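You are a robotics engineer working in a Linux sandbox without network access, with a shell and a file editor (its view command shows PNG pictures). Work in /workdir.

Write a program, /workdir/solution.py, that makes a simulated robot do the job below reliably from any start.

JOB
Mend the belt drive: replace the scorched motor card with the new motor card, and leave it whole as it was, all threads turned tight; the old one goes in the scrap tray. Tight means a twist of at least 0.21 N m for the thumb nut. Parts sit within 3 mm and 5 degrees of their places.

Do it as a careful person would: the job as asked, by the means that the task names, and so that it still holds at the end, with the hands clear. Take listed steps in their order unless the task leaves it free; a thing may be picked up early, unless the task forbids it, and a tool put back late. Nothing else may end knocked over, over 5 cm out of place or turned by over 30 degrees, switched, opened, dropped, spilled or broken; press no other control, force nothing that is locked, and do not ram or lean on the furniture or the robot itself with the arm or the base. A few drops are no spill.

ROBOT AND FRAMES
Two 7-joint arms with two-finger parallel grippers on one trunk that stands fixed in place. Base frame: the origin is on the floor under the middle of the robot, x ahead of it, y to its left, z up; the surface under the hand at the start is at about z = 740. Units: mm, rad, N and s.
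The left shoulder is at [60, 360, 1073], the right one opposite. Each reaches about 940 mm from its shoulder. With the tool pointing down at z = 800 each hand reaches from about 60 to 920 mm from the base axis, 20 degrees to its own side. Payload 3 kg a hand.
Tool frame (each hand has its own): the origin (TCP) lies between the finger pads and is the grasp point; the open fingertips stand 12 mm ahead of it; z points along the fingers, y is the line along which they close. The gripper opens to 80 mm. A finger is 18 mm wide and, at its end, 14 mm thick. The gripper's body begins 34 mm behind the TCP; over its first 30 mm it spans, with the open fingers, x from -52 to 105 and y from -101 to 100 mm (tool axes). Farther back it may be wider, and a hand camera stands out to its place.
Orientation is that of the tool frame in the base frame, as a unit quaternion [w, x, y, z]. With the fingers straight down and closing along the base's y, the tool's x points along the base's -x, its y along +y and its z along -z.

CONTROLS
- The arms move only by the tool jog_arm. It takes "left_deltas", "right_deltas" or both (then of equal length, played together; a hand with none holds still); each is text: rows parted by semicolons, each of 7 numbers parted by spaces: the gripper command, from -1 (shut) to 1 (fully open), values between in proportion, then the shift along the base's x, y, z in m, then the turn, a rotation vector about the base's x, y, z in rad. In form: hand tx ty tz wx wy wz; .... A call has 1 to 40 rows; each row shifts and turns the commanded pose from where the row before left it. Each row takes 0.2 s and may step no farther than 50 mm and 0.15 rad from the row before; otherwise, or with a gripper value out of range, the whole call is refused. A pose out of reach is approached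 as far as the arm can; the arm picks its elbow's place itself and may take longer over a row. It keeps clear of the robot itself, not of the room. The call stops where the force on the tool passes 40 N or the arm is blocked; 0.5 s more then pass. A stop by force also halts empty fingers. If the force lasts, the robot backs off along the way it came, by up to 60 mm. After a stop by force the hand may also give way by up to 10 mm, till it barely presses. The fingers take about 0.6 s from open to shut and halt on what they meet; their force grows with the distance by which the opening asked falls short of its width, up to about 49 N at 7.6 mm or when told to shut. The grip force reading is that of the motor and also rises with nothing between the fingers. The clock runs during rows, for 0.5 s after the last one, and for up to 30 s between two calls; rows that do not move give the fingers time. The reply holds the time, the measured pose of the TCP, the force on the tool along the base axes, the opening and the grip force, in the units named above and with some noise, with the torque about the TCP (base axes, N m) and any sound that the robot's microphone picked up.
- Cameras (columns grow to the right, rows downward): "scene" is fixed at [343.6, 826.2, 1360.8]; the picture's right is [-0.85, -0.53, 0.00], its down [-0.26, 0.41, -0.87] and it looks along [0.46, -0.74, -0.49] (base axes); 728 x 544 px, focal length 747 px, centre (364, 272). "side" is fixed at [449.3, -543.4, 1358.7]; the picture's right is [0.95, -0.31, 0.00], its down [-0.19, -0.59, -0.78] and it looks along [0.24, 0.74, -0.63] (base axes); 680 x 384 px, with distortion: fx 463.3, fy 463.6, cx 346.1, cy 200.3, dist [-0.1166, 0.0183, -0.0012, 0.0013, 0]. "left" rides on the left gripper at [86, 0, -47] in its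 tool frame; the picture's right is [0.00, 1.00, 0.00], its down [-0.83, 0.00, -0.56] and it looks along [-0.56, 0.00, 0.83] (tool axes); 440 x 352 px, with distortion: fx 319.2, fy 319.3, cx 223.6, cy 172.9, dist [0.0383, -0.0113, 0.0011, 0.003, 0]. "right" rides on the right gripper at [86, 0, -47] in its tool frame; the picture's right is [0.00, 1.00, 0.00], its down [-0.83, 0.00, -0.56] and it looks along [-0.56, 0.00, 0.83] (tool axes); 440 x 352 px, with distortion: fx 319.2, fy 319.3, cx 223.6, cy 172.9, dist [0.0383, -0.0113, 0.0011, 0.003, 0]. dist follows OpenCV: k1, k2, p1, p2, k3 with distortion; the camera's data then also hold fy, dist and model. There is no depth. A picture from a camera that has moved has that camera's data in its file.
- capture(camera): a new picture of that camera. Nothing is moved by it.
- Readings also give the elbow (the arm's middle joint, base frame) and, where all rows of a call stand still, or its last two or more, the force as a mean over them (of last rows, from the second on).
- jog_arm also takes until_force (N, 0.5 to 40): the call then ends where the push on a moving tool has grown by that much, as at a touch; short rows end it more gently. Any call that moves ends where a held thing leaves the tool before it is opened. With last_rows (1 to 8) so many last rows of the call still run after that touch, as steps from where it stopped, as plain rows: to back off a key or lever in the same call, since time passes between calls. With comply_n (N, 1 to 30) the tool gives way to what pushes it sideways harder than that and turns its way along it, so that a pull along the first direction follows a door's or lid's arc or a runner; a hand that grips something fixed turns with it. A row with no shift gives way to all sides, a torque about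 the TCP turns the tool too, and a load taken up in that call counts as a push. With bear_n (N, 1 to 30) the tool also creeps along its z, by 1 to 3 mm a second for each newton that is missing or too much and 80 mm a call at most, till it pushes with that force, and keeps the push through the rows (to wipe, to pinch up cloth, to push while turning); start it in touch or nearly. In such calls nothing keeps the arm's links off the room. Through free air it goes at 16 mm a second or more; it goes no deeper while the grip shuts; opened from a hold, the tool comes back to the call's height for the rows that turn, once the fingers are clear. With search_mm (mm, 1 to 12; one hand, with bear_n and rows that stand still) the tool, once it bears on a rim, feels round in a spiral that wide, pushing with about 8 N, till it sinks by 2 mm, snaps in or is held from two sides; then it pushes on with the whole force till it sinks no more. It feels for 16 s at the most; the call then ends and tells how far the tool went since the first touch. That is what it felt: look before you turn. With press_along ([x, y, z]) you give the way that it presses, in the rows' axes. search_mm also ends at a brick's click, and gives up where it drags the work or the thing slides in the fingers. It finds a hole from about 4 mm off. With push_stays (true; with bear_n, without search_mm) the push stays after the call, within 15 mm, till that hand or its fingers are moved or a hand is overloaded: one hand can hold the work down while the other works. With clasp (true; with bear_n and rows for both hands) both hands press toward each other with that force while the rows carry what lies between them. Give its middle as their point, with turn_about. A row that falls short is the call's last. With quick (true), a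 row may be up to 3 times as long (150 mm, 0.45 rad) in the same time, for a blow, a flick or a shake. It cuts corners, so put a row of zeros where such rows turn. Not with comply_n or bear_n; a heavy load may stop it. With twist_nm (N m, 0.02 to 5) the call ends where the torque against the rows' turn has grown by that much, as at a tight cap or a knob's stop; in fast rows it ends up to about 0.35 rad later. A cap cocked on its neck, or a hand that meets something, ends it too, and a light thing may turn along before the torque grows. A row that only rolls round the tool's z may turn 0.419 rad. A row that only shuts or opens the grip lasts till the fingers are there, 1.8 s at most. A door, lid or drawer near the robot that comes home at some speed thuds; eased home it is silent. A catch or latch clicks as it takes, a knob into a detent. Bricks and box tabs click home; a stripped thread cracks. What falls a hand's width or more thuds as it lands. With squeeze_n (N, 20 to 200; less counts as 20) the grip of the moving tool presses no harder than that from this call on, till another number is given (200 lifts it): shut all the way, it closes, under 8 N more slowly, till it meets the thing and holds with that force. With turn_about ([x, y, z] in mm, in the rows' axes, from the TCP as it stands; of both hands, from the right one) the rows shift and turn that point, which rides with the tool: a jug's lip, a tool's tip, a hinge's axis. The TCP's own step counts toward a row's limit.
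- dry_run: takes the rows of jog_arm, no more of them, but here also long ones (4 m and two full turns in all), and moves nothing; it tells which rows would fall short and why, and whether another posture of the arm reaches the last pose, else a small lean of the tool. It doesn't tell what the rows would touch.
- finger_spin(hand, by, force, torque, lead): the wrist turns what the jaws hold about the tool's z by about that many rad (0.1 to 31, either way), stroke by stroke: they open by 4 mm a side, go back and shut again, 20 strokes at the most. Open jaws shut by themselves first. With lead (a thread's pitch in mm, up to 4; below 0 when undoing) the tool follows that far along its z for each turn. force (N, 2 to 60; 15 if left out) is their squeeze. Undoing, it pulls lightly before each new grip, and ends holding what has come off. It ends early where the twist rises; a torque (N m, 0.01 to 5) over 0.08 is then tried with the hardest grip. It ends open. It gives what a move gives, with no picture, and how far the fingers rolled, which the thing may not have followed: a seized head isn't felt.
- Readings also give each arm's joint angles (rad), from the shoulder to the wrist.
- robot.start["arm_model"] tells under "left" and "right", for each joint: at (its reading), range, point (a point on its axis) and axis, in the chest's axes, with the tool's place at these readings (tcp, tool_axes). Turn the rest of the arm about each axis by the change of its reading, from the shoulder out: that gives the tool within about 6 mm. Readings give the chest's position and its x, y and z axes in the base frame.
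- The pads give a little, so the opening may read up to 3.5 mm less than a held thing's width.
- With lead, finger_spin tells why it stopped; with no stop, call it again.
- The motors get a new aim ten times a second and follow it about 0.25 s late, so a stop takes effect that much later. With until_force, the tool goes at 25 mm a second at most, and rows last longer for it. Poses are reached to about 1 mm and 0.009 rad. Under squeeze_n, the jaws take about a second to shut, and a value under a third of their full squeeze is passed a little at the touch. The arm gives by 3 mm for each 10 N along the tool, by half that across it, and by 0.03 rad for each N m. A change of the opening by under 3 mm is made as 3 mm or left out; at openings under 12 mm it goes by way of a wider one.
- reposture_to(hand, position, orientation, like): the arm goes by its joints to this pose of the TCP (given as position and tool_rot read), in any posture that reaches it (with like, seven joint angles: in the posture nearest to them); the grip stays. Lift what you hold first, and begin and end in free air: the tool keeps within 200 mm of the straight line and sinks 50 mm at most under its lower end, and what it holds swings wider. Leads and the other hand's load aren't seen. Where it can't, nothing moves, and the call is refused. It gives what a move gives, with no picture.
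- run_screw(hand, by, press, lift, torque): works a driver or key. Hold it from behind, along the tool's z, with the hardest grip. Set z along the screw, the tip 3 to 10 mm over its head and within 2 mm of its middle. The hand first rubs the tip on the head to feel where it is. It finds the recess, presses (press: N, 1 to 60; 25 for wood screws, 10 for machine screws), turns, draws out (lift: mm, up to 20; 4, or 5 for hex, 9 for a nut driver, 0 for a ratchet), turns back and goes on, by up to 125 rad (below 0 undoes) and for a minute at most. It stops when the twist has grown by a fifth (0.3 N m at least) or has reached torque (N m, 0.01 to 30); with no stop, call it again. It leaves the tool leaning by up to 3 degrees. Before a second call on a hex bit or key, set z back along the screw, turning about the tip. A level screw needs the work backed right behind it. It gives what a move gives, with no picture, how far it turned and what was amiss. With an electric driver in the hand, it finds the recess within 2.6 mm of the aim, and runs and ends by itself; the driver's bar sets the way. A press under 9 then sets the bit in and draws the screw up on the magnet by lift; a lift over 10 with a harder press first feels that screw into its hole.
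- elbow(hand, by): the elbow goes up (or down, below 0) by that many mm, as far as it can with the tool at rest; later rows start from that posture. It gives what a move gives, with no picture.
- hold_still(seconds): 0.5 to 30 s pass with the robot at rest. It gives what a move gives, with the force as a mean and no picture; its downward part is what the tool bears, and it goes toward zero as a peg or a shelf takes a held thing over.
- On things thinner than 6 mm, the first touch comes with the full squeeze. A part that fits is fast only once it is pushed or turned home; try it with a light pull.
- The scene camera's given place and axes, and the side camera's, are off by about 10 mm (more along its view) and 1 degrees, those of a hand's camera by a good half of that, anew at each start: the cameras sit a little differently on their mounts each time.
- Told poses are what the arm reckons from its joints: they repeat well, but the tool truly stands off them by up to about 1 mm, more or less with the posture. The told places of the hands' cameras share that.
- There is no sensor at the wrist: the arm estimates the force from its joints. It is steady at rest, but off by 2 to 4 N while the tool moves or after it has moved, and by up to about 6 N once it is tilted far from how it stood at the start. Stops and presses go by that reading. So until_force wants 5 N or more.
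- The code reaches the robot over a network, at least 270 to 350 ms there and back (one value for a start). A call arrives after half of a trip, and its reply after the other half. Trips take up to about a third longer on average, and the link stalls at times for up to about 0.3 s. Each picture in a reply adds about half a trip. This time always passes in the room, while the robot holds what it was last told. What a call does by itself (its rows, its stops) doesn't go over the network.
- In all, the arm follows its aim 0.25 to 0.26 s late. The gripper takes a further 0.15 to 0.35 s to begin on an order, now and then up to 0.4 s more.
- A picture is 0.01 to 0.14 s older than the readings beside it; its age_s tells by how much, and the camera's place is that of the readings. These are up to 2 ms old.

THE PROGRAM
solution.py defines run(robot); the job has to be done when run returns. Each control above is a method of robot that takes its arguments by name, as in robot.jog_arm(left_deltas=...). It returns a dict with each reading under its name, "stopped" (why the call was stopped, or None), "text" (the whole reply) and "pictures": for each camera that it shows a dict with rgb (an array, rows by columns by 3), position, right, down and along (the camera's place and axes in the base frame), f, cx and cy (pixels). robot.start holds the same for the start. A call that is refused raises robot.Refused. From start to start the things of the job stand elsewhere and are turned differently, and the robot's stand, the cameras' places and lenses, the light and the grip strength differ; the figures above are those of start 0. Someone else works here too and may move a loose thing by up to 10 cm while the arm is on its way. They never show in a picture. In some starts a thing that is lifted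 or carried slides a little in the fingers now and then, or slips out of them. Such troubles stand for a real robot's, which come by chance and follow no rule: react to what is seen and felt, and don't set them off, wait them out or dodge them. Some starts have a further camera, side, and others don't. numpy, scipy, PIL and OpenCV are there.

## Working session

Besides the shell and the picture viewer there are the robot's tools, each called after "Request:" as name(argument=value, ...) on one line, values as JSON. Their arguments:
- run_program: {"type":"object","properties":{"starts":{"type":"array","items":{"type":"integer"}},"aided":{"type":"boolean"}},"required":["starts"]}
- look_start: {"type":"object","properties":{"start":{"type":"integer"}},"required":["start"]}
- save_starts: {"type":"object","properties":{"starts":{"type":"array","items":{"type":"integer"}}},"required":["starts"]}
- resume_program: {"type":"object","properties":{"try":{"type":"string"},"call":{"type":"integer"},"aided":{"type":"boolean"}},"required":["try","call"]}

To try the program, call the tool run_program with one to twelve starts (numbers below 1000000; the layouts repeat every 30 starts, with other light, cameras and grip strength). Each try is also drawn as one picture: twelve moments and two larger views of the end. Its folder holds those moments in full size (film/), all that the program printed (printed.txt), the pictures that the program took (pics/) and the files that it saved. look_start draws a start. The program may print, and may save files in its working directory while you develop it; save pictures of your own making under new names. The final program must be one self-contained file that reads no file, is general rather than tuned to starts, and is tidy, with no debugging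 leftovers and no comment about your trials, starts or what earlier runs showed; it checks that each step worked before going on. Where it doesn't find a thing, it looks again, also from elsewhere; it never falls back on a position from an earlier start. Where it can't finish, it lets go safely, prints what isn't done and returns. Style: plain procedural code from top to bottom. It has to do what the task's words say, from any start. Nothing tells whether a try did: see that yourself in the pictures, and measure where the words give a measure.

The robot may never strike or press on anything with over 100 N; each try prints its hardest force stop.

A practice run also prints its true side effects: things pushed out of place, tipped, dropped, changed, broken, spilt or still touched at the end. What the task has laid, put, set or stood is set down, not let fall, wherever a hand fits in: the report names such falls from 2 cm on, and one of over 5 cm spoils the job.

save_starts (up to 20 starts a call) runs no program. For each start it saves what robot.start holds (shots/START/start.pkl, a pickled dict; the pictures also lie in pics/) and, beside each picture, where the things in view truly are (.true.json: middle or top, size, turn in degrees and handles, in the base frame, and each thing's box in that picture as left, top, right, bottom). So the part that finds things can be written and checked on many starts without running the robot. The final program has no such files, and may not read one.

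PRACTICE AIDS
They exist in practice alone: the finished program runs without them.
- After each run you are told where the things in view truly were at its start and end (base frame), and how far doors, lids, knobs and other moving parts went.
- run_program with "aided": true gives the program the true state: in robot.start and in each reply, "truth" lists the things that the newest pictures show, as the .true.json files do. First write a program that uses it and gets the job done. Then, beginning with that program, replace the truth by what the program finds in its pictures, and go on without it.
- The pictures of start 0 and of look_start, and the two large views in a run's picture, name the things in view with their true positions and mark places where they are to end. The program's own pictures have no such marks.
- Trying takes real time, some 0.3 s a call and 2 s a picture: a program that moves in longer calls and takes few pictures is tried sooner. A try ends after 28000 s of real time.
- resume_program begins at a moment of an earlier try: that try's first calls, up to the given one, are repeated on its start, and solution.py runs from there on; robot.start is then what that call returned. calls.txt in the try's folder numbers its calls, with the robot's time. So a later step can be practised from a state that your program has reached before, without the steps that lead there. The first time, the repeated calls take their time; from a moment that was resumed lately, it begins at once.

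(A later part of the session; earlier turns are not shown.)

```bash
cd /workdir && ls && ls dev src runs && wc -l src/*.py && cat src/a_geom.py src/b_parts.py
```

```text
dev
log.txt
pics
runs
shots
solution.py
src
start0
v
dev:
base.py
build.sh
cal0.pkl
e1.py
e2.py
e3.py
e4.py
e5.py
e6.py
e7.py
e8.py
geo.py
lay.py
lay2.py
maps.pkl
mock.py
mont.py
off.py
s1.py
s2.py
s3.py
s4.py
s5.py
s6.py
s7.py
s8.py
s9.py
slides.py
src_bak1
t1.py
t2.py
t3.py
topd.py
vis.py
wrap.py

runs:
003_start0
004_start0
005_start0
005_start9
006_start0
008_start0
009_start0
010_start0
011_start0
012_start0
013_start31
013_start32
013_start33
013_start34
013_start35
013_start37
013_start38
013_start41
013_start42
013_start51
013_start52
013_start59
014_start0
014_start35
014_start37
014_start41
014_start52
014_start59
015_start59
016_start0
016_start35
016_start37
016_start41
016_start52
016_start59

src:
a_geom.py
b_parts.py
c_vision.py
d_motion.py
e_plan.py
f_handle.py
g_job.py
  152 src/a_geom.py
   83 src/b_parts.py
  298 src/c_vision.py
  182 src/d_motion.py
  234 src/e_plan.py
  191 src/f_handle.py
  275 src/g_job.py
 1415 total
from contextlib import suppress
from itertools import islice, product

import cv2
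import numpy as np
from scipy.spatial.transform import Rotation

# ---------------------------------------------------------------- frames (4 x 4, mm, degrees)


def frame(x=0.0, y=0.0, z=0.0, yaw=0.0, pitch=0.0, roll=0.0):
    T = np.eye(4)
    T[:3, :3] = Rotation.from_euler('ZYX', [yaw, pitch, roll], degrees=True).as_matrix()
    T[:3, 3] = x, y, z
    return T


def nudge(v):
    """The frame of a shift v[:3] and a rotation vector v[3:] in degrees."""
    T = np.eye(4)
    T[:3, :3] = cv2.Rodrigues(np.radians(np.asarray(v[3:6], float)))[0]
    T[:3, 3] = v[:3]
    return T


def inv(T):
    out = np.eye(4)
    out[:3, :3] = T[:3, :3].T
    out[:3, 3] = -T[:3, :3].T @ T[:3, 3]
    return out


def apply(T, points):
    return np.asarray(points, float) @ T[:3, :3].T + T[:3, 3]


def moved(T, x=0.0, y=0.0, z=0.0):
    return frame(x, y, z) @ T


def at_height(T, z):
    return moved(T, z=z - T[2, 3])


def turned(T, rotation):
    """T turned about its own origin by a rotation vector in the base's axes."""
    return frame(*T[:3, 3]) @ nudge([0, 0, 0, *rotation]) @ frame(*-T[:3, 3]) @ T


def yaw_of(T):
    return np.degrees(np.arctan2(T[1, 0], T[0, 0]))


def wrap(angle, period=360.0):
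    return (angle + period / 2) % period - period / 2


def turn_between(A, B):
    return np.degrees(Rotation.from_matrix(B[:3, :3] @ A[:3, :3].T).as_rotvec())


def gap(A, B):
    """How far two frames lie apart, in mm and in degrees."""
    return np.linalg.norm(A[:3, 3] - B[:3, 3]), np.linalg.norm(turn_between(A, B))


def fingers_down(x=0.0, y=0.0, z=0.0, yaw=0.0, pitch=0.0):
    """A tool frame that points down. A positive pitch lifts the hand's camera."""
    return frame(x, y, z, yaw, pitch) @ np.diag([-1.0, 1.0, -1.0, 1.0])


# ---------------------------------------------------------------- solid models

OTHER, GREEN, STEEL, BLUE, YELLOW, DARK, LIGHT, RED = range(8)


def prism(outline, low, high, colour, edges=True):
    outline = np.asarray(outline, float)
    n = len(outline)
    side = np.roll(outline, -1, 0) - outline
    normals = np.c_[side[:, 1], -side[:, 0], np.zeros(n)] / np.linalg.norm(side, axis=1)[:, None]
    normals = np.r_[normals, [[0, 0, -1], [0, 0, 1]]]
    corners = np.r_[np.c_[outline, np.full(n, low)], np.c_[outline, np.full(n, high)]]
    offsets = (normals @ corners.T).max(1)
    return dict(corners=corners, normals=normals, offsets=offsets, colour=colour, edges=edges,
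                flat=high - low < 0.1)


def box(x, y, length, width, low, high, colour, edges=True):
    signs = np.array([[-1, -1], [1, -1], [1, 1], [-1, 1]])
    return prism([x, y] + signs * [length / 2, width / 2], low, high, colour, edges)


def cylinder(x, y, diameter, low, high, colour, edges=True):
    a = np.arange(20) * np.pi / 10
    return prism([x, y] + np.c_[np.cos(a), np.sin(a)] * diameter * 0.503, low, high, colour, edges)


def shifted(solids, x=0.0, y=0.0, z=0.0):
    return [dict(s, corners=s['corners'] + [x, y, z], offsets=s['offsets'] + s['normals'] @ [x, y, z])
            for s in solids]


def model(solids, spacing=3.0):
    """Solids with points sampled along their edges; seams within one colour are left out."""
    rows = []
    for s in solids:
        n = len(s['corners']) // 2
        for i in range(n if s['edges'] else 0):
            j = (i + 1) % n
            lines = [(n + i, n + j, i, n + 1)]
            if not s['flat']:
                lines += [(i, j, i, n), (j, n + j, i, j)]
            for a, b, face_a, face_b in lines:
                start, run = s['corners'][a], s['corners'][b] - s['corners'][a]
                length = np.linalg.norm(run)
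                count = max(1, int(length / spacing))
                normal_a, normal_b = s['normals'][face_a], s['normals'][face_b]
                points = start + np.outer((np.arange(count) + 0.5) / count, run)
                seam = np.zeros(count, bool)
                for other in solids:
                    if other is not s and other['colour'] == s['colour'] and not s['flat']:
                        for step in (normal_a - normal_b, normal_b - normal_a):
                            depth = (points + 0.1 * step) @ other['normals'].T - other['offsets']
                            seam |= (depth < 0).all(1)
                outward = normal_a if s['flat'] else normal_a + normal_b
                if s['flat']:
                    normal_a = normal_b
                kind = s['flat'] or normal_a @ normal_b < 0.7, s['flat'], s['colour']
                rows += [np.r_[p, run / length, normal_a, normal_b, outward, kind] for p in points[~seam]]
    rows = np.array(rows)
    return dict(solids=solids, points=rows[:, :3], tangents=rows[:, 3:6], normal_a=rows[:, 6:9],
                normal_b=rows[:, 9:12], outward=rows[:, 12:15], sharp=rows[:, 15] > 0, mark=rows[:, 16] > 0,
                colour=rows[:, 17], corners=np.concatenate([s['corners'] for s in solids]))


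def hidden(points, eye, solids):
    """Which of the points the solids hide from the eye."""
    result = np.zeros(len(points), bool)
    for s in solids:
        if s['flat']:
            continue
        room = s['offsets'] - 0.15 - s['normals'] @ eye
        rate = (points - eye) @ s['normals'].T
        rate = np.where(np.abs(rate) < 1e-9, 1e-9, rate)
        t = room / rate
        enter = np.where(rate < 0, t, 0).max(1)
        leave = np.where(rate > 0, t, 1).min(1)
        result |= np.maximum(enter, 0) < np.minimum(leave, 1)
    return result


# ---------------------------------------------------------------- the parts, each with z = 0 at its foot

TABLE = 740.0
HEIGHT_DOUBT = 0.3
STUD_X, STUD_TOP = 77.0, 141.0
COVER_Z, NUT_Z, PLATE_Z, FILTER_Z, COMB_Z, CARD_Z = 48.0, 130.0, 92.0, 109.0, 64.0, 15.0
COMB_X, HOLDER_Z = 42.0, 5.0


def card_solids(colour):
    tops = [box(x, 0, length, 2.2, 53.4, 58.6, colour) for x, length in ((-59, 19), (0, 69), (59, 19))]
    return [box(0, 0, 137, 2.2, 0, 53.5, colour), box(0, 0, 32, 10, 57.4, 72.4, colour)] + tops


NUT = [cylinder(0, 0, 28, 4, 16.3, YELLOW), cylinder(0, 0, 6, 17, 17, DARK)]
COVER = [box(0, 0, 180, 122, 0, 82, STEEL), box(0, 0, 50, 14, 96, 108, DARK, False),
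         box(0, 0, 46, 8, 82, 96, DARK, False)]
COVER += [box(7 * i, y, 3, 32, 82.05, 82.05, DARK) for i in range(-6, 7) for y in (-33.5, 33.5)]
FILTER = [box(0, 0, 58, 58, 0, 14, LIGHT), box(0, 0, 48, 48, 14.05, 14.05, DARK)]
PLATE = [box(0, 0, 170, 100, 0, 2.3, LIGHT), box(0, 0, 50, 50, 2.3, 20.6, DARK)]
COMB = [box(0, 0, 14, 84, 0, 19.3, YELLOW)]
CARD = card_solids(BLUE)
HOLDER = [box(0, 0, 160, 48, 0, 11, DARK), box(0, -16, 71, 12.4, 11.05, 11.05, LIGHT)]
HOLDER += [box(x, 0, 14, 16, 11, 24, DARK, False) for x in (-59, 59)]
TRAY = [box(0, 0, 184, 114, 0, 4, RED, False)] + [box(x, 0, 3, 104, 0, 25, RED) for x in (-93.5, 93.5)]
TRAY += [box(0, y, 174, 3, 0, 25, RED) for y in (-58.5, 58.5)]
BASE = [box(0, 0, 180, 122, 0, 48, LIGHT)]
CLOSED = BASE + shifted(COVER, z=COVER_Z) + shifted(NUT, -STUD_X, 0, NUT_Z) + shifted(NUT, STUD_X, 0, NUT_Z)
CHASSIS = [box(0, y, 180, 2.7, 0, 46, LIGHT) for y in (-59.65, 59.65)]
CHASSIS += [box(x, 0, 14.6, 109.4, 46, PLATE_Z, LIGHT) for x in (-77.4, 77.4)]
CHASSIS += shifted(card_solids(RED), 0, -30, CARD_Z) + shifted(card_solids(GREEN), 0, 30, CARD_Z)

STUDS = [cylinder(x, 0, 5.8, PLATE_Z, STUD_TOP, LIGHT) for x in (-STUD_X, STUD_X)]
HAND = [box(-8.5, 0, 87, 202, -130, -34, LIGHT), box(70, 0, 70, 50, -80, -34, DARK),
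        box(0, 0, 120, 120, -270, -130, LIGHT)]


def part(name, solids, colours, **traits):
    """Grip is the tool's frame in the part's, seat the part's in the drive's. From entry down it is guided in."""
    return dict(dict(name=name, shape=model(solids), colours=colours, period=180, squeeze=200, pose=None, on=None,
                     hands=('left', 'right'), rests=0.0), **traits)


drive = part('drive', CLOSED, [STEEL], grip=fingers_down(z=148), opening=40, width=13.8)
holder = part('card holder', HOLDER + shifted(CARD, z=HOLDER_Z), [BLUE])
tray = part('scrap tray', TRAY, [RED])
nuts = [part('thumb nut', NUT, [YELLOW], period=15, grip=fingers_down(z=14), opening=42, width=26.7,
             on=drive, seat=frame(x, 0, NUT_Z), entry=15, rests=6.0, hands=('left',)) for x in (-STUD_X, STUD_X)]
cover = part('cover', COVER, [STEEL], grip=fingers_down(z=100), opening=40, width=13.8,
             on=drive, seat=frame(z=COVER_Z), entry=53)
air_filter = part('air filter', FILTER, [LIGHT, DARK], period=90, grip=fingers_down(z=13), opening=76, width=57.5,
                  squeeze=25, on=drive, seat=frame(z=FILTER_Z), entry=10)
plate = part('fan plate', PLATE, [LIGHT, DARK], grip=fingers_down(z=17), opening=70, width=49.7,
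             on=drive, seat=frame(z=PLATE_Z), entry=54)
combs = [part('card comb', COMB, [YELLOW], grip=fingers_down(0, -19, 18, -90, 22), opening=22, width=13.2,
              on=drive, seat=frame(x, 0, COMB_Z), entry=15) for x in (-COMB_X, COMB_X)]
old_card, new_card = (part(name, CARD, [BLUE], grip=fingers_down(z=67, pitch=10), opening=20, width=9.5,
                           on=on, seat=frame(z=CARD_Z), entry=82, rests=3.3)
                      for name, on in (('scorched card', drive), ('new card', holder)))
CASING = nuts + [cover, air_filter, plate] + combs
PARKING_ORDER = [cover, plate] + nuts + combs + [air_filter]
THINGS = CASING + [old_card, new_card, drive, holder, tray]


def rest_on(thing, carrier):
    """Notes that the thing is now in the drive, in the holder or (None) on its own, and how these look for it."""
    thing['on'] = carrier
    closed = cover['on'] is drive
    solids = BASE + STUDS if closed else CHASSIS + STUDS
    for t in nuts + [cover] if closed else THINGS:
        if t['on'] is drive:
            solids = solids + shifted(t['shape']['solids'], *t['seat'][:3, 3])
    drive['shape'] = model(solids)
    stocked = new_card['on'] is holder
    holder.update(shape=model(HOLDER + shifted(CARD, z=HOLDER_Z) * stocked), colours=[BLUE if stocked else DARK])


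def whereabouts(thing):
    if thing['on'] is None:
        return thing['pose']
    return thing['on']['pose'] @ (thing['seat'] if thing['on'] is drive else frame(z=HOLDER_Z))
```

```bash
cd /workdir && cat src/c_vision.py
```

```text
# ---------------------------------------------------------------- pictures

MOUNT = np.array([[0, -0.8262, -0.5633, 86.0], [1, 0, 0, 0], [0, -0.5633, 0.8262, -47.0], [0, 0, 0, 1]])
mount_error = {'left': np.eye(4), 'right': np.eye(4)}
calibrated = {'left': False, 'right': False}


def make_view(hand, picture, opening, load=None):
    told = np.eye(4)
    told[:3] = np.c_[picture['right'], picture['down'], picture['along'], picture['position']]
    told[:3, :3] = Rotation.from_matrix(told[:3, :3]).as_matrix()
    rgb = cv2.GaussianBlur(picture['rgb'].astype(np.float32), (0, 0), 0.7)
    return dict(hand=hand, told=told, tool=told @ inv(MOUNT), opening=opening, load=load, rgb=rgb,
                colours=classify(rgb), focal=np.array([picture['f'], picture.get('fy', picture['f'])]),
                centre=np.array([picture['cx'], picture['cy']]), dist=picture.get('dist', np.zeros(5)))


def classify(rgb):
    r, g, b = np.moveaxis(cv2.GaussianBlur(rgb, (0, 0), 0.7) + 4, 2, 0)
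    brightest = np.maximum(np.maximum(r, g), b)
    colours = np.where(brightest < 105, DARK, LIGHT).astype(np.uint8)
    colours[(g > 1.5 * r) & (g > 1.1 * b) & (g > 24)] = GREEN
    colours[(b > 1.3 * r) & (b > 1.05 * g) & (b > 45)] = STEEL
    colours[(b > 2.0 * r) & (b > 1.55 * g) & (b > 45)] = BLUE
    colours[(r > 1.5 * b) & (g > 1.3 * b) & (r > 0.85 * g) & (r > 50)] = YELLOW
    colours[(r > 1.6 * g) & (r > 1.6 * b) & (r > 50)] = RED
    return colours


def camera(view):
    return view['told'] @ mount_error[view['hand']]


def pixels(view, points):
    """Where points, given in the camera's frame, show in the picture."""
    xy = np.clip(points[..., :2] / np.maximum(points[..., 2:], 1.0), -1.6, 1.6)
    x, y = xy[..., 0], xy[..., 1]
    k1, k2, p1, p2, k3 = view['dist']
    r = x * x + y * y
    scale = 1 + r * (k1 + r * (k2 + r * k3))
    bent = np.stack([x * scale + 2 * p1 * x * y + p2 * (r + 2 * x * x),
                     y * scale + 2 * p2 * x * y + p1 * (r + 2 * y * y)], -1)
    return bent * view['focal'] + view['centre']


def on_plane(view, uv, z):
    """The points at height z that these pixels show."""
    flat = (np.asarray(uv, float).reshape(-1, 1, 2) - view['centre']) / view['focal']
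    xy = cv2.undistortPoints(flat, np.eye(3), np.asarray(view['dist'], float)).reshape(-1, 2)
    C = camera(view)
    rays = np.c_[xy, np.ones(len(xy))] @ C[:3, :3].T
    return C[:3, 3] + rays * ((z - C[2, 3]) / np.minimum(rays[:, 2], -1e-3))[:, None]


def in_picture(view, uv, margin=0.0):
    height, width = view['colours'].shape
    return ((uv >= margin) & (uv <= [width - 1 - margin, height - 1 - margin])).all(-1)


def finger_mask(view):
    """The pixels that the hand's own fingers, and the load between them, may cover."""
    key = 'fingers', mount_error[view['hand']].tobytes()
    if key not in view:
        spare = 1.5 if calibrated[view['hand']] else 11.0
        mask = np.zeros(view['colours'].shape, np.uint8)
        to_camera = inv(MOUNT @ mount_error[view['hand']])
        for side in (-1, 1):
            for thick, wide, back, tip in ((15, 19, -14, 12), (26, 22, -36, -12)):
                corners = box(0, side * (view['opening'] + thick) / 2, wide + 2 * spare, thick + 2 * spare,
                              back, tip + spare, DARK)['corners']
                uv = pixels(view, apply(to_camera, corners))
                cv2.fillConvexPoly(mask, cv2.convexHull(np.round(uv).astype(np.int32)), 1)
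        if view['load']:
            load = render(view, view['load']['thing']['shape'], to_camera @ view['load']['grasp']) < 255
            mask |= cv2.dilate(load.astype(np.uint8), np.ones((15, 15), np.uint8))
        view[key] = mask > 0
    return view[key]


def open_to_view(view, uv, margin=0.0):
    ok = in_picture(view, uv, margin)
    at = np.round(uv[ok]).astype(int)
    ok[ok] = ~finger_mask(view)[at[:, 1], at[:, 0]]
    return ok


# ---------------------------------------------------------------- fitting a model to a picture's edges


def match_edges(view, shape, to_camera, reach):
    """For each edge point of the model in sight, the picture's edge across it within reach (mm)."""
    eye = inv(to_camera)[:3, 3]
    points = shape['points']
    front_a = ((eye - points) * shape['normal_a']).sum(1) > 0
    front_b = ((eye - points) * shape['normal_b']).sum(1) > 0
    rim = front_a != front_b
    index = np.flatnonzero((rim | (front_a & shape['sharp'])) & ~(shape['mark'] & (reach > 3.5)))
    seen = apply(to_camera, points[index])
    index = index[open_to_view(view, pixels(view, seen), 3) & (seen[:, 2] > 15)]
    index = index[~hidden(points[index], eye, shape['solids'])]
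    points = points[index]
    seen = apply(to_camera, points)
    uv = pixels(view, seen)
    if len(points) == 0:
        return dict(points=points, across=uv, target=uv, weight=np.zeros(0), span=np.zeros(0), count=0)
    along = pixels(view, apply(to_camera, points + 0.5 * shape['tangents'][index])) - uv
    along /= np.linalg.norm(along, axis=1)[:, None] + 1e-9
    across = along[:, ::-1] * [1, -1]
    outward = pixels(view, apply(to_camera, points + 0.5 * shape['outward'][index])) - uv
    across *= np.where((across * outward).sum(1) < 0, -1, 1)[:, None]
    span = np.clip(reach * view['focal'][0] / seen[:, 2], 1.5, 30)
    limit = np.ceil(span.max()) + 2.5
    steps = np.arange(-limit, limit + 0.1, 0.5)
    at = (uv[:, None] + steps[:, None] * across[:, None]).astype(np.float32)
    profile = sum(cv2.remap(view['rgb'], at + (slide * along[:, None]).astype(np.float32), None, cv2.INTER_LINEAR,
                            borderMode=cv2.BORDER_REPLICATE) for slide in (-1.2, 0, 1.2)) / 3
    own = cv2.remap(view['colours'], at, None, cv2.INTER_NEAREST) == shape['colour'][index, None]
    change = profile[:, 4:] - profile[:, :-4]
    slope = np.linalg.norm(change, axis=2)
    before, peak, after, steps = slope[:, 2:-4], slope[:, 3:-3], slope[:, 4:-2], steps[5:-5]
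    peaks = (peak >= before) & (peak > after) & (peak > 9) & (np.abs(steps) <= span[:, None])
    brighter_outside = change[:, 3:-3].sum(2) > 0
    peaks &= ~shape['mark'][index, None] | (brighter_outside == (shape['colour'][index, None] == DARK))
    merit = peaks * np.sqrt(peak) * np.exp(-(steps / span[:, None]) ** 2)
    merit *= 1 + rim[index, None] * (own[:, :-10] & ~own[:, 10:])
    best = merit.argmax(1)
    before, peak, after = (a[np.arange(len(best)), best] for a in (before, peak, after))
    offset = steps[best] + 0.25 * (before - after) / np.minimum(before - 2 * peak + after, -1e-3)
    found = peaks.any(1)
    return dict(points=points[found], across=across[found], target=(uv + offset[:, None] * across)[found],
                weight=np.minimum(peak[found] / 40, 1), span=span[found], count=len(points))


def misses(view, match, to_camera):
    return ((pixels(view, apply(to_camera, match['points'])) - match['target']) * match['across']).sum(1)


def solve(views, matches, place, x, sigma, slack=0.6, rounds=3):
    """Robust least squares for x, with a prior of 0 +- sigma; place(view, x) is model to camera."""
    def residuals(x):
        return np.concatenate([misses(v, m, place(v, x)) for v, m in zip(views, matches)])

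    weight = np.concatenate([m['weight'] for m in matches])
    tolerance = slack * np.concatenate([m['span'] for m in matches])
    for _ in range(rounds):
        r = residuals(x)
        J = np.stack([(residuals(x + 0.01 * e) - r) / 0.01 for e in np.eye(len(x))], 1)
        w = 0.5 * weight / (1 + (r / tolerance) ** 2) ** 2
        x = x - np.linalg.solve((J.T * w) @ J + np.diag(sigma ** -2.0), (J.T * w) @ r + x / sigma ** 2)
    return x


def fit(views, shape, place, sigma, reaches=(6, 4, 3, 2, 1), x=None):
    """Returns the fitted x and the share of the model's edges that the pictures then bear out."""
    sigma = np.asarray(sigma, float)
    x = np.zeros(len(sigma)) if x is None else x
    for reach in reaches:
        matches = [match_edges(v, shape, place(v, x), reach) for v in views]
        x = solve(views, matches, place, x, sigma)
    close = sum((np.abs(misses(v, m, place(v, x))) < 1.0).sum() for v, m in zip(views, matches))
    return x, close / max(sum(m['count'] for m in matches), 20)


def fit_resting(views, shape, T, reaches=(6, 4, 3, 2, 1)):
    """Refines place and heading of a thing that rests on something level."""
    def pose(x):
        return frame(T[0, 3] + x[0], T[1, 3] + x[1], T[2, 3], x[2]) @ frame(*-T[:3, 3]) @ T

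    x, quality = fit(views, shape, lambda v, x: inv(camera(v)) @ pose(x), [15, 15, 10], reaches)
    return pose(x), quality


def fit_free(views, shape, T, sigma=(10, 10, 10, 5, 5, 5), reaches=(6, 4, 3, 2, 1)):
    x, quality = fit(views, shape, lambda v, x: inv(camera(v)) @ T @ nudge(x), sigma, reaches)
    return T @ nudge(x), quality


def calibrate(views, shape, poses):
    """Finds the camera's true seat on the hand from views of one thing, fitted in each view alone."""
    hand = views[0]['hand']
    matches = [match_edges(v, shape, inv(camera(v)) @ T, 1) for v, T in zip(views, poses)]
    middle = np.mean([T[:3, 3] for T in poses], 0)
    start = frame(middle[0], middle[1], TABLE, yaw_of(poses[0]))

    def pose(x):
        return start @ frame(x[6], x[7], x[8], x[9])

    def place(view, x):
        return inv(view['told'] @ nudge(x[:6])) @ pose(x)

    sigma = np.array([8, 8, 8, 1, 1, 1, 30, 30, HEIGHT_DOUBT, 5.0])
    x = solve(views, matches, place, np.zeros(10), sigma, 100, 4)
    x = solve(views, matches, place, x, sigma, 2, 4)
    x, quality = fit(views, shape, place, sigma, (1.5, 1), x)
    mount_error[hand] = nudge(x[:6])
    return pose(x), quality


# ---------------------------------------------------------------- searching a picture for a model


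def render(view, shape, to_camera, scale=1.0):
    """The colours that the model would show, 255 where it is not."""
    height, width = view['colours'].shape
    canvas = np.full((int(height * scale), int(width * scale)), 255, np.uint8)
    eye = inv(to_camera)[:3, 3]
    for s in sorted(shape['solids'], key=lambda s: s['corners'][:, 2].mean() * np.sign(eye[2])):
        seen = apply(to_camera, s['corners'])
        if seen[:, 2].min() > 5 and not (s['flat'] and eye[2] < s['corners'][0, 2]):
            hull = cv2.convexHull(np.round(pixels(view, seen) * scale * 8).astype(np.int32))
            cv2.fillConvexPoly(canvas, hull, int(s['colour']), shift=3)
    return canvas


LIKENESS = np.array([  # rows: the colour expected; columns: the colour seen
    [0, 0, 0, 0, 0, 0, 0, 0],
    [0, 1, 0, 0, 0, .3, 0, 0],
    [0, -1, 1, .4, -1, .1, -.5, -1],
    [0, -1, .5, 1, -.5, .2, -.3, -1],
    [0, -.4, -1, -1, 1, 0, 0, 0],
    [0, -.6, -.3, -.3, -1, 1, 0, -1],
    [0, -.6, -.6, -1, -.3, .2, 1, -1],
    [0, -1, -1, -1, -.5, -.3, -.5, 1]], np.float32)


def likeness(view, shape, T):
    """How well the picture's colours bear out the model there (1 at best), and how much of it is in sight."""
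    canvas = render(view, shape, inv(camera(view)) @ T)
    inside = (canvas < 255) & ~finger_mask(view)
    if inside.sum() < 30:
        return -1.0, 0.0
    outline = cv2.convexHull(pixels(view, apply(inv(camera(view)) @ T, shape['corners'])).astype(np.float32))
    seen = np.zeros(canvas.shape, np.uint8)
    cv2.fillConvexPoly(seen, outline.astype(np.int32), 1)
    share = (seen & ~finger_mask(view)).sum() / max(cv2.contourArea(outline), 1)
    return LIKENESS[canvas[inside], view['colours'][inside]].mean(), min(share, 1.0)


def slide_model(view, shape, T, radius, scale):
    """Slides the model's picture by up to radius (mm); returns the best score and the pose that goes with it."""
    to_camera = inv(camera(view)) @ T
    canvas = render(view, shape, to_camera, scale)
    if (canvas < 255).sum() < 12:
        return -1.0, T
    middle = shape['corners'].mean(0)
    seen = apply(to_camera, middle)
    pad = int(min(radius * view['focal'][0] * scale / seen[2], 60)) + 1
    rim = (cv2.dilate((canvas < 255).astype(np.uint8), np.ones((7, 7), np.uint8)) > 0) & (canvas == 255)
    left, top, width, height = cv2.boundingRect((rim | (canvas < 255)).astype(np.uint8))
    colours = np.where(finger_mask(view), OTHER, view['colours']).astype(np.uint8)
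    colours = cv2.resize(colours, canvas.shape[::-1], interpolation=cv2.INTER_NEAREST)
    colours = np.pad(colours, pad)[top:top + height + 2 * pad, left:left + width + 2 * pad]
    canvas, rim = (a[top:top + height, left:left + width] for a in (canvas, rim))
    shown = [c for c in np.unique(canvas) if c < 255]
    areas = np.array([(canvas == c).sum() for c in shown])
    score = 0.4 * cv2.matchTemplate(LIKENESS[GREEN][colours], (rim / max(rim.sum(), 1)).astype(np.float32),
                                    cv2.TM_CCORR)
    for c, area, part in zip(shown, areas, np.sqrt(areas) / np.sqrt(areas).sum()):
        score += cv2.matchTemplate(LIKENESS[c][colours], (canvas == c).astype(np.float32), cv2.TM_CCORR) * part / area
    row, column = np.unravel_index(score.argmax(), score.shape)
    middle = apply(T, middle)
    there = on_plane(view, pixels(view, seen) + (np.array([column, row]) - pad) / scale, middle[2])[0]
    return score.max(), moved(T, *(there - middle))


def search(view, shape, guesses, radius, keep=3):
    """The best of the guessed poses of a resting thing, slid into place and fitted: (pose, quality)."""
    size = np.ptp(shape['corners'], axis=0).max()
    tried = []
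    for T in guesses:
        distance = np.linalg.norm(T[:3, 3] - camera(view)[:3, 3])
        scale = min(1.0, 90 * distance / (size * view['focal'][0]))
        tried.append((*slide_model(view, shape, T, radius, scale), scale))
    best = None, -1.0
    for _, T, scale in sorted(tried, key=lambda t: -t[0])[:keep]:
        T = slide_model(view, shape, T, radius / 2, scale)[1]
        T, quality = fit_resting([view], shape, T)
        alike, share = likeness(view, shape, T)
        quality = min(quality, alike) * min(1.0, share / 0.3)
        if quality > best[1]:
            best = T, quality
    return best


def blobs(view, wanted, z, least_area, most_area=np.inf):
    """Middles (at height z) of the patches of the wanted colours whose area (mm2) lies in these bounds."""
    mask = (np.isin(view['colours'], wanted) & ~finger_mask(view)).astype(np.uint8)
    mask = cv2.morphologyEx(mask, cv2.MORPH_CLOSE, np.ones((5, 5), np.uint8))
    mask = cv2.morphologyEx(mask, cv2.MORPH_OPEN, np.ones((3, 3), np.uint8))
    _, _, stats, centres = cv2.connectedComponentsWithStats(mask)
    found = []
    for area, centre in sorted(zip(stats[1:, 4], centres[1:]), key=lambda b: -b[0]):
        point = on_plane(view, centre, z)[0]
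        if least_area < area * (np.linalg.norm(point - camera(view)[:3, 3]) / view['focal'][0]) ** 2 < most_area:
            found.append(point)
    return found
```

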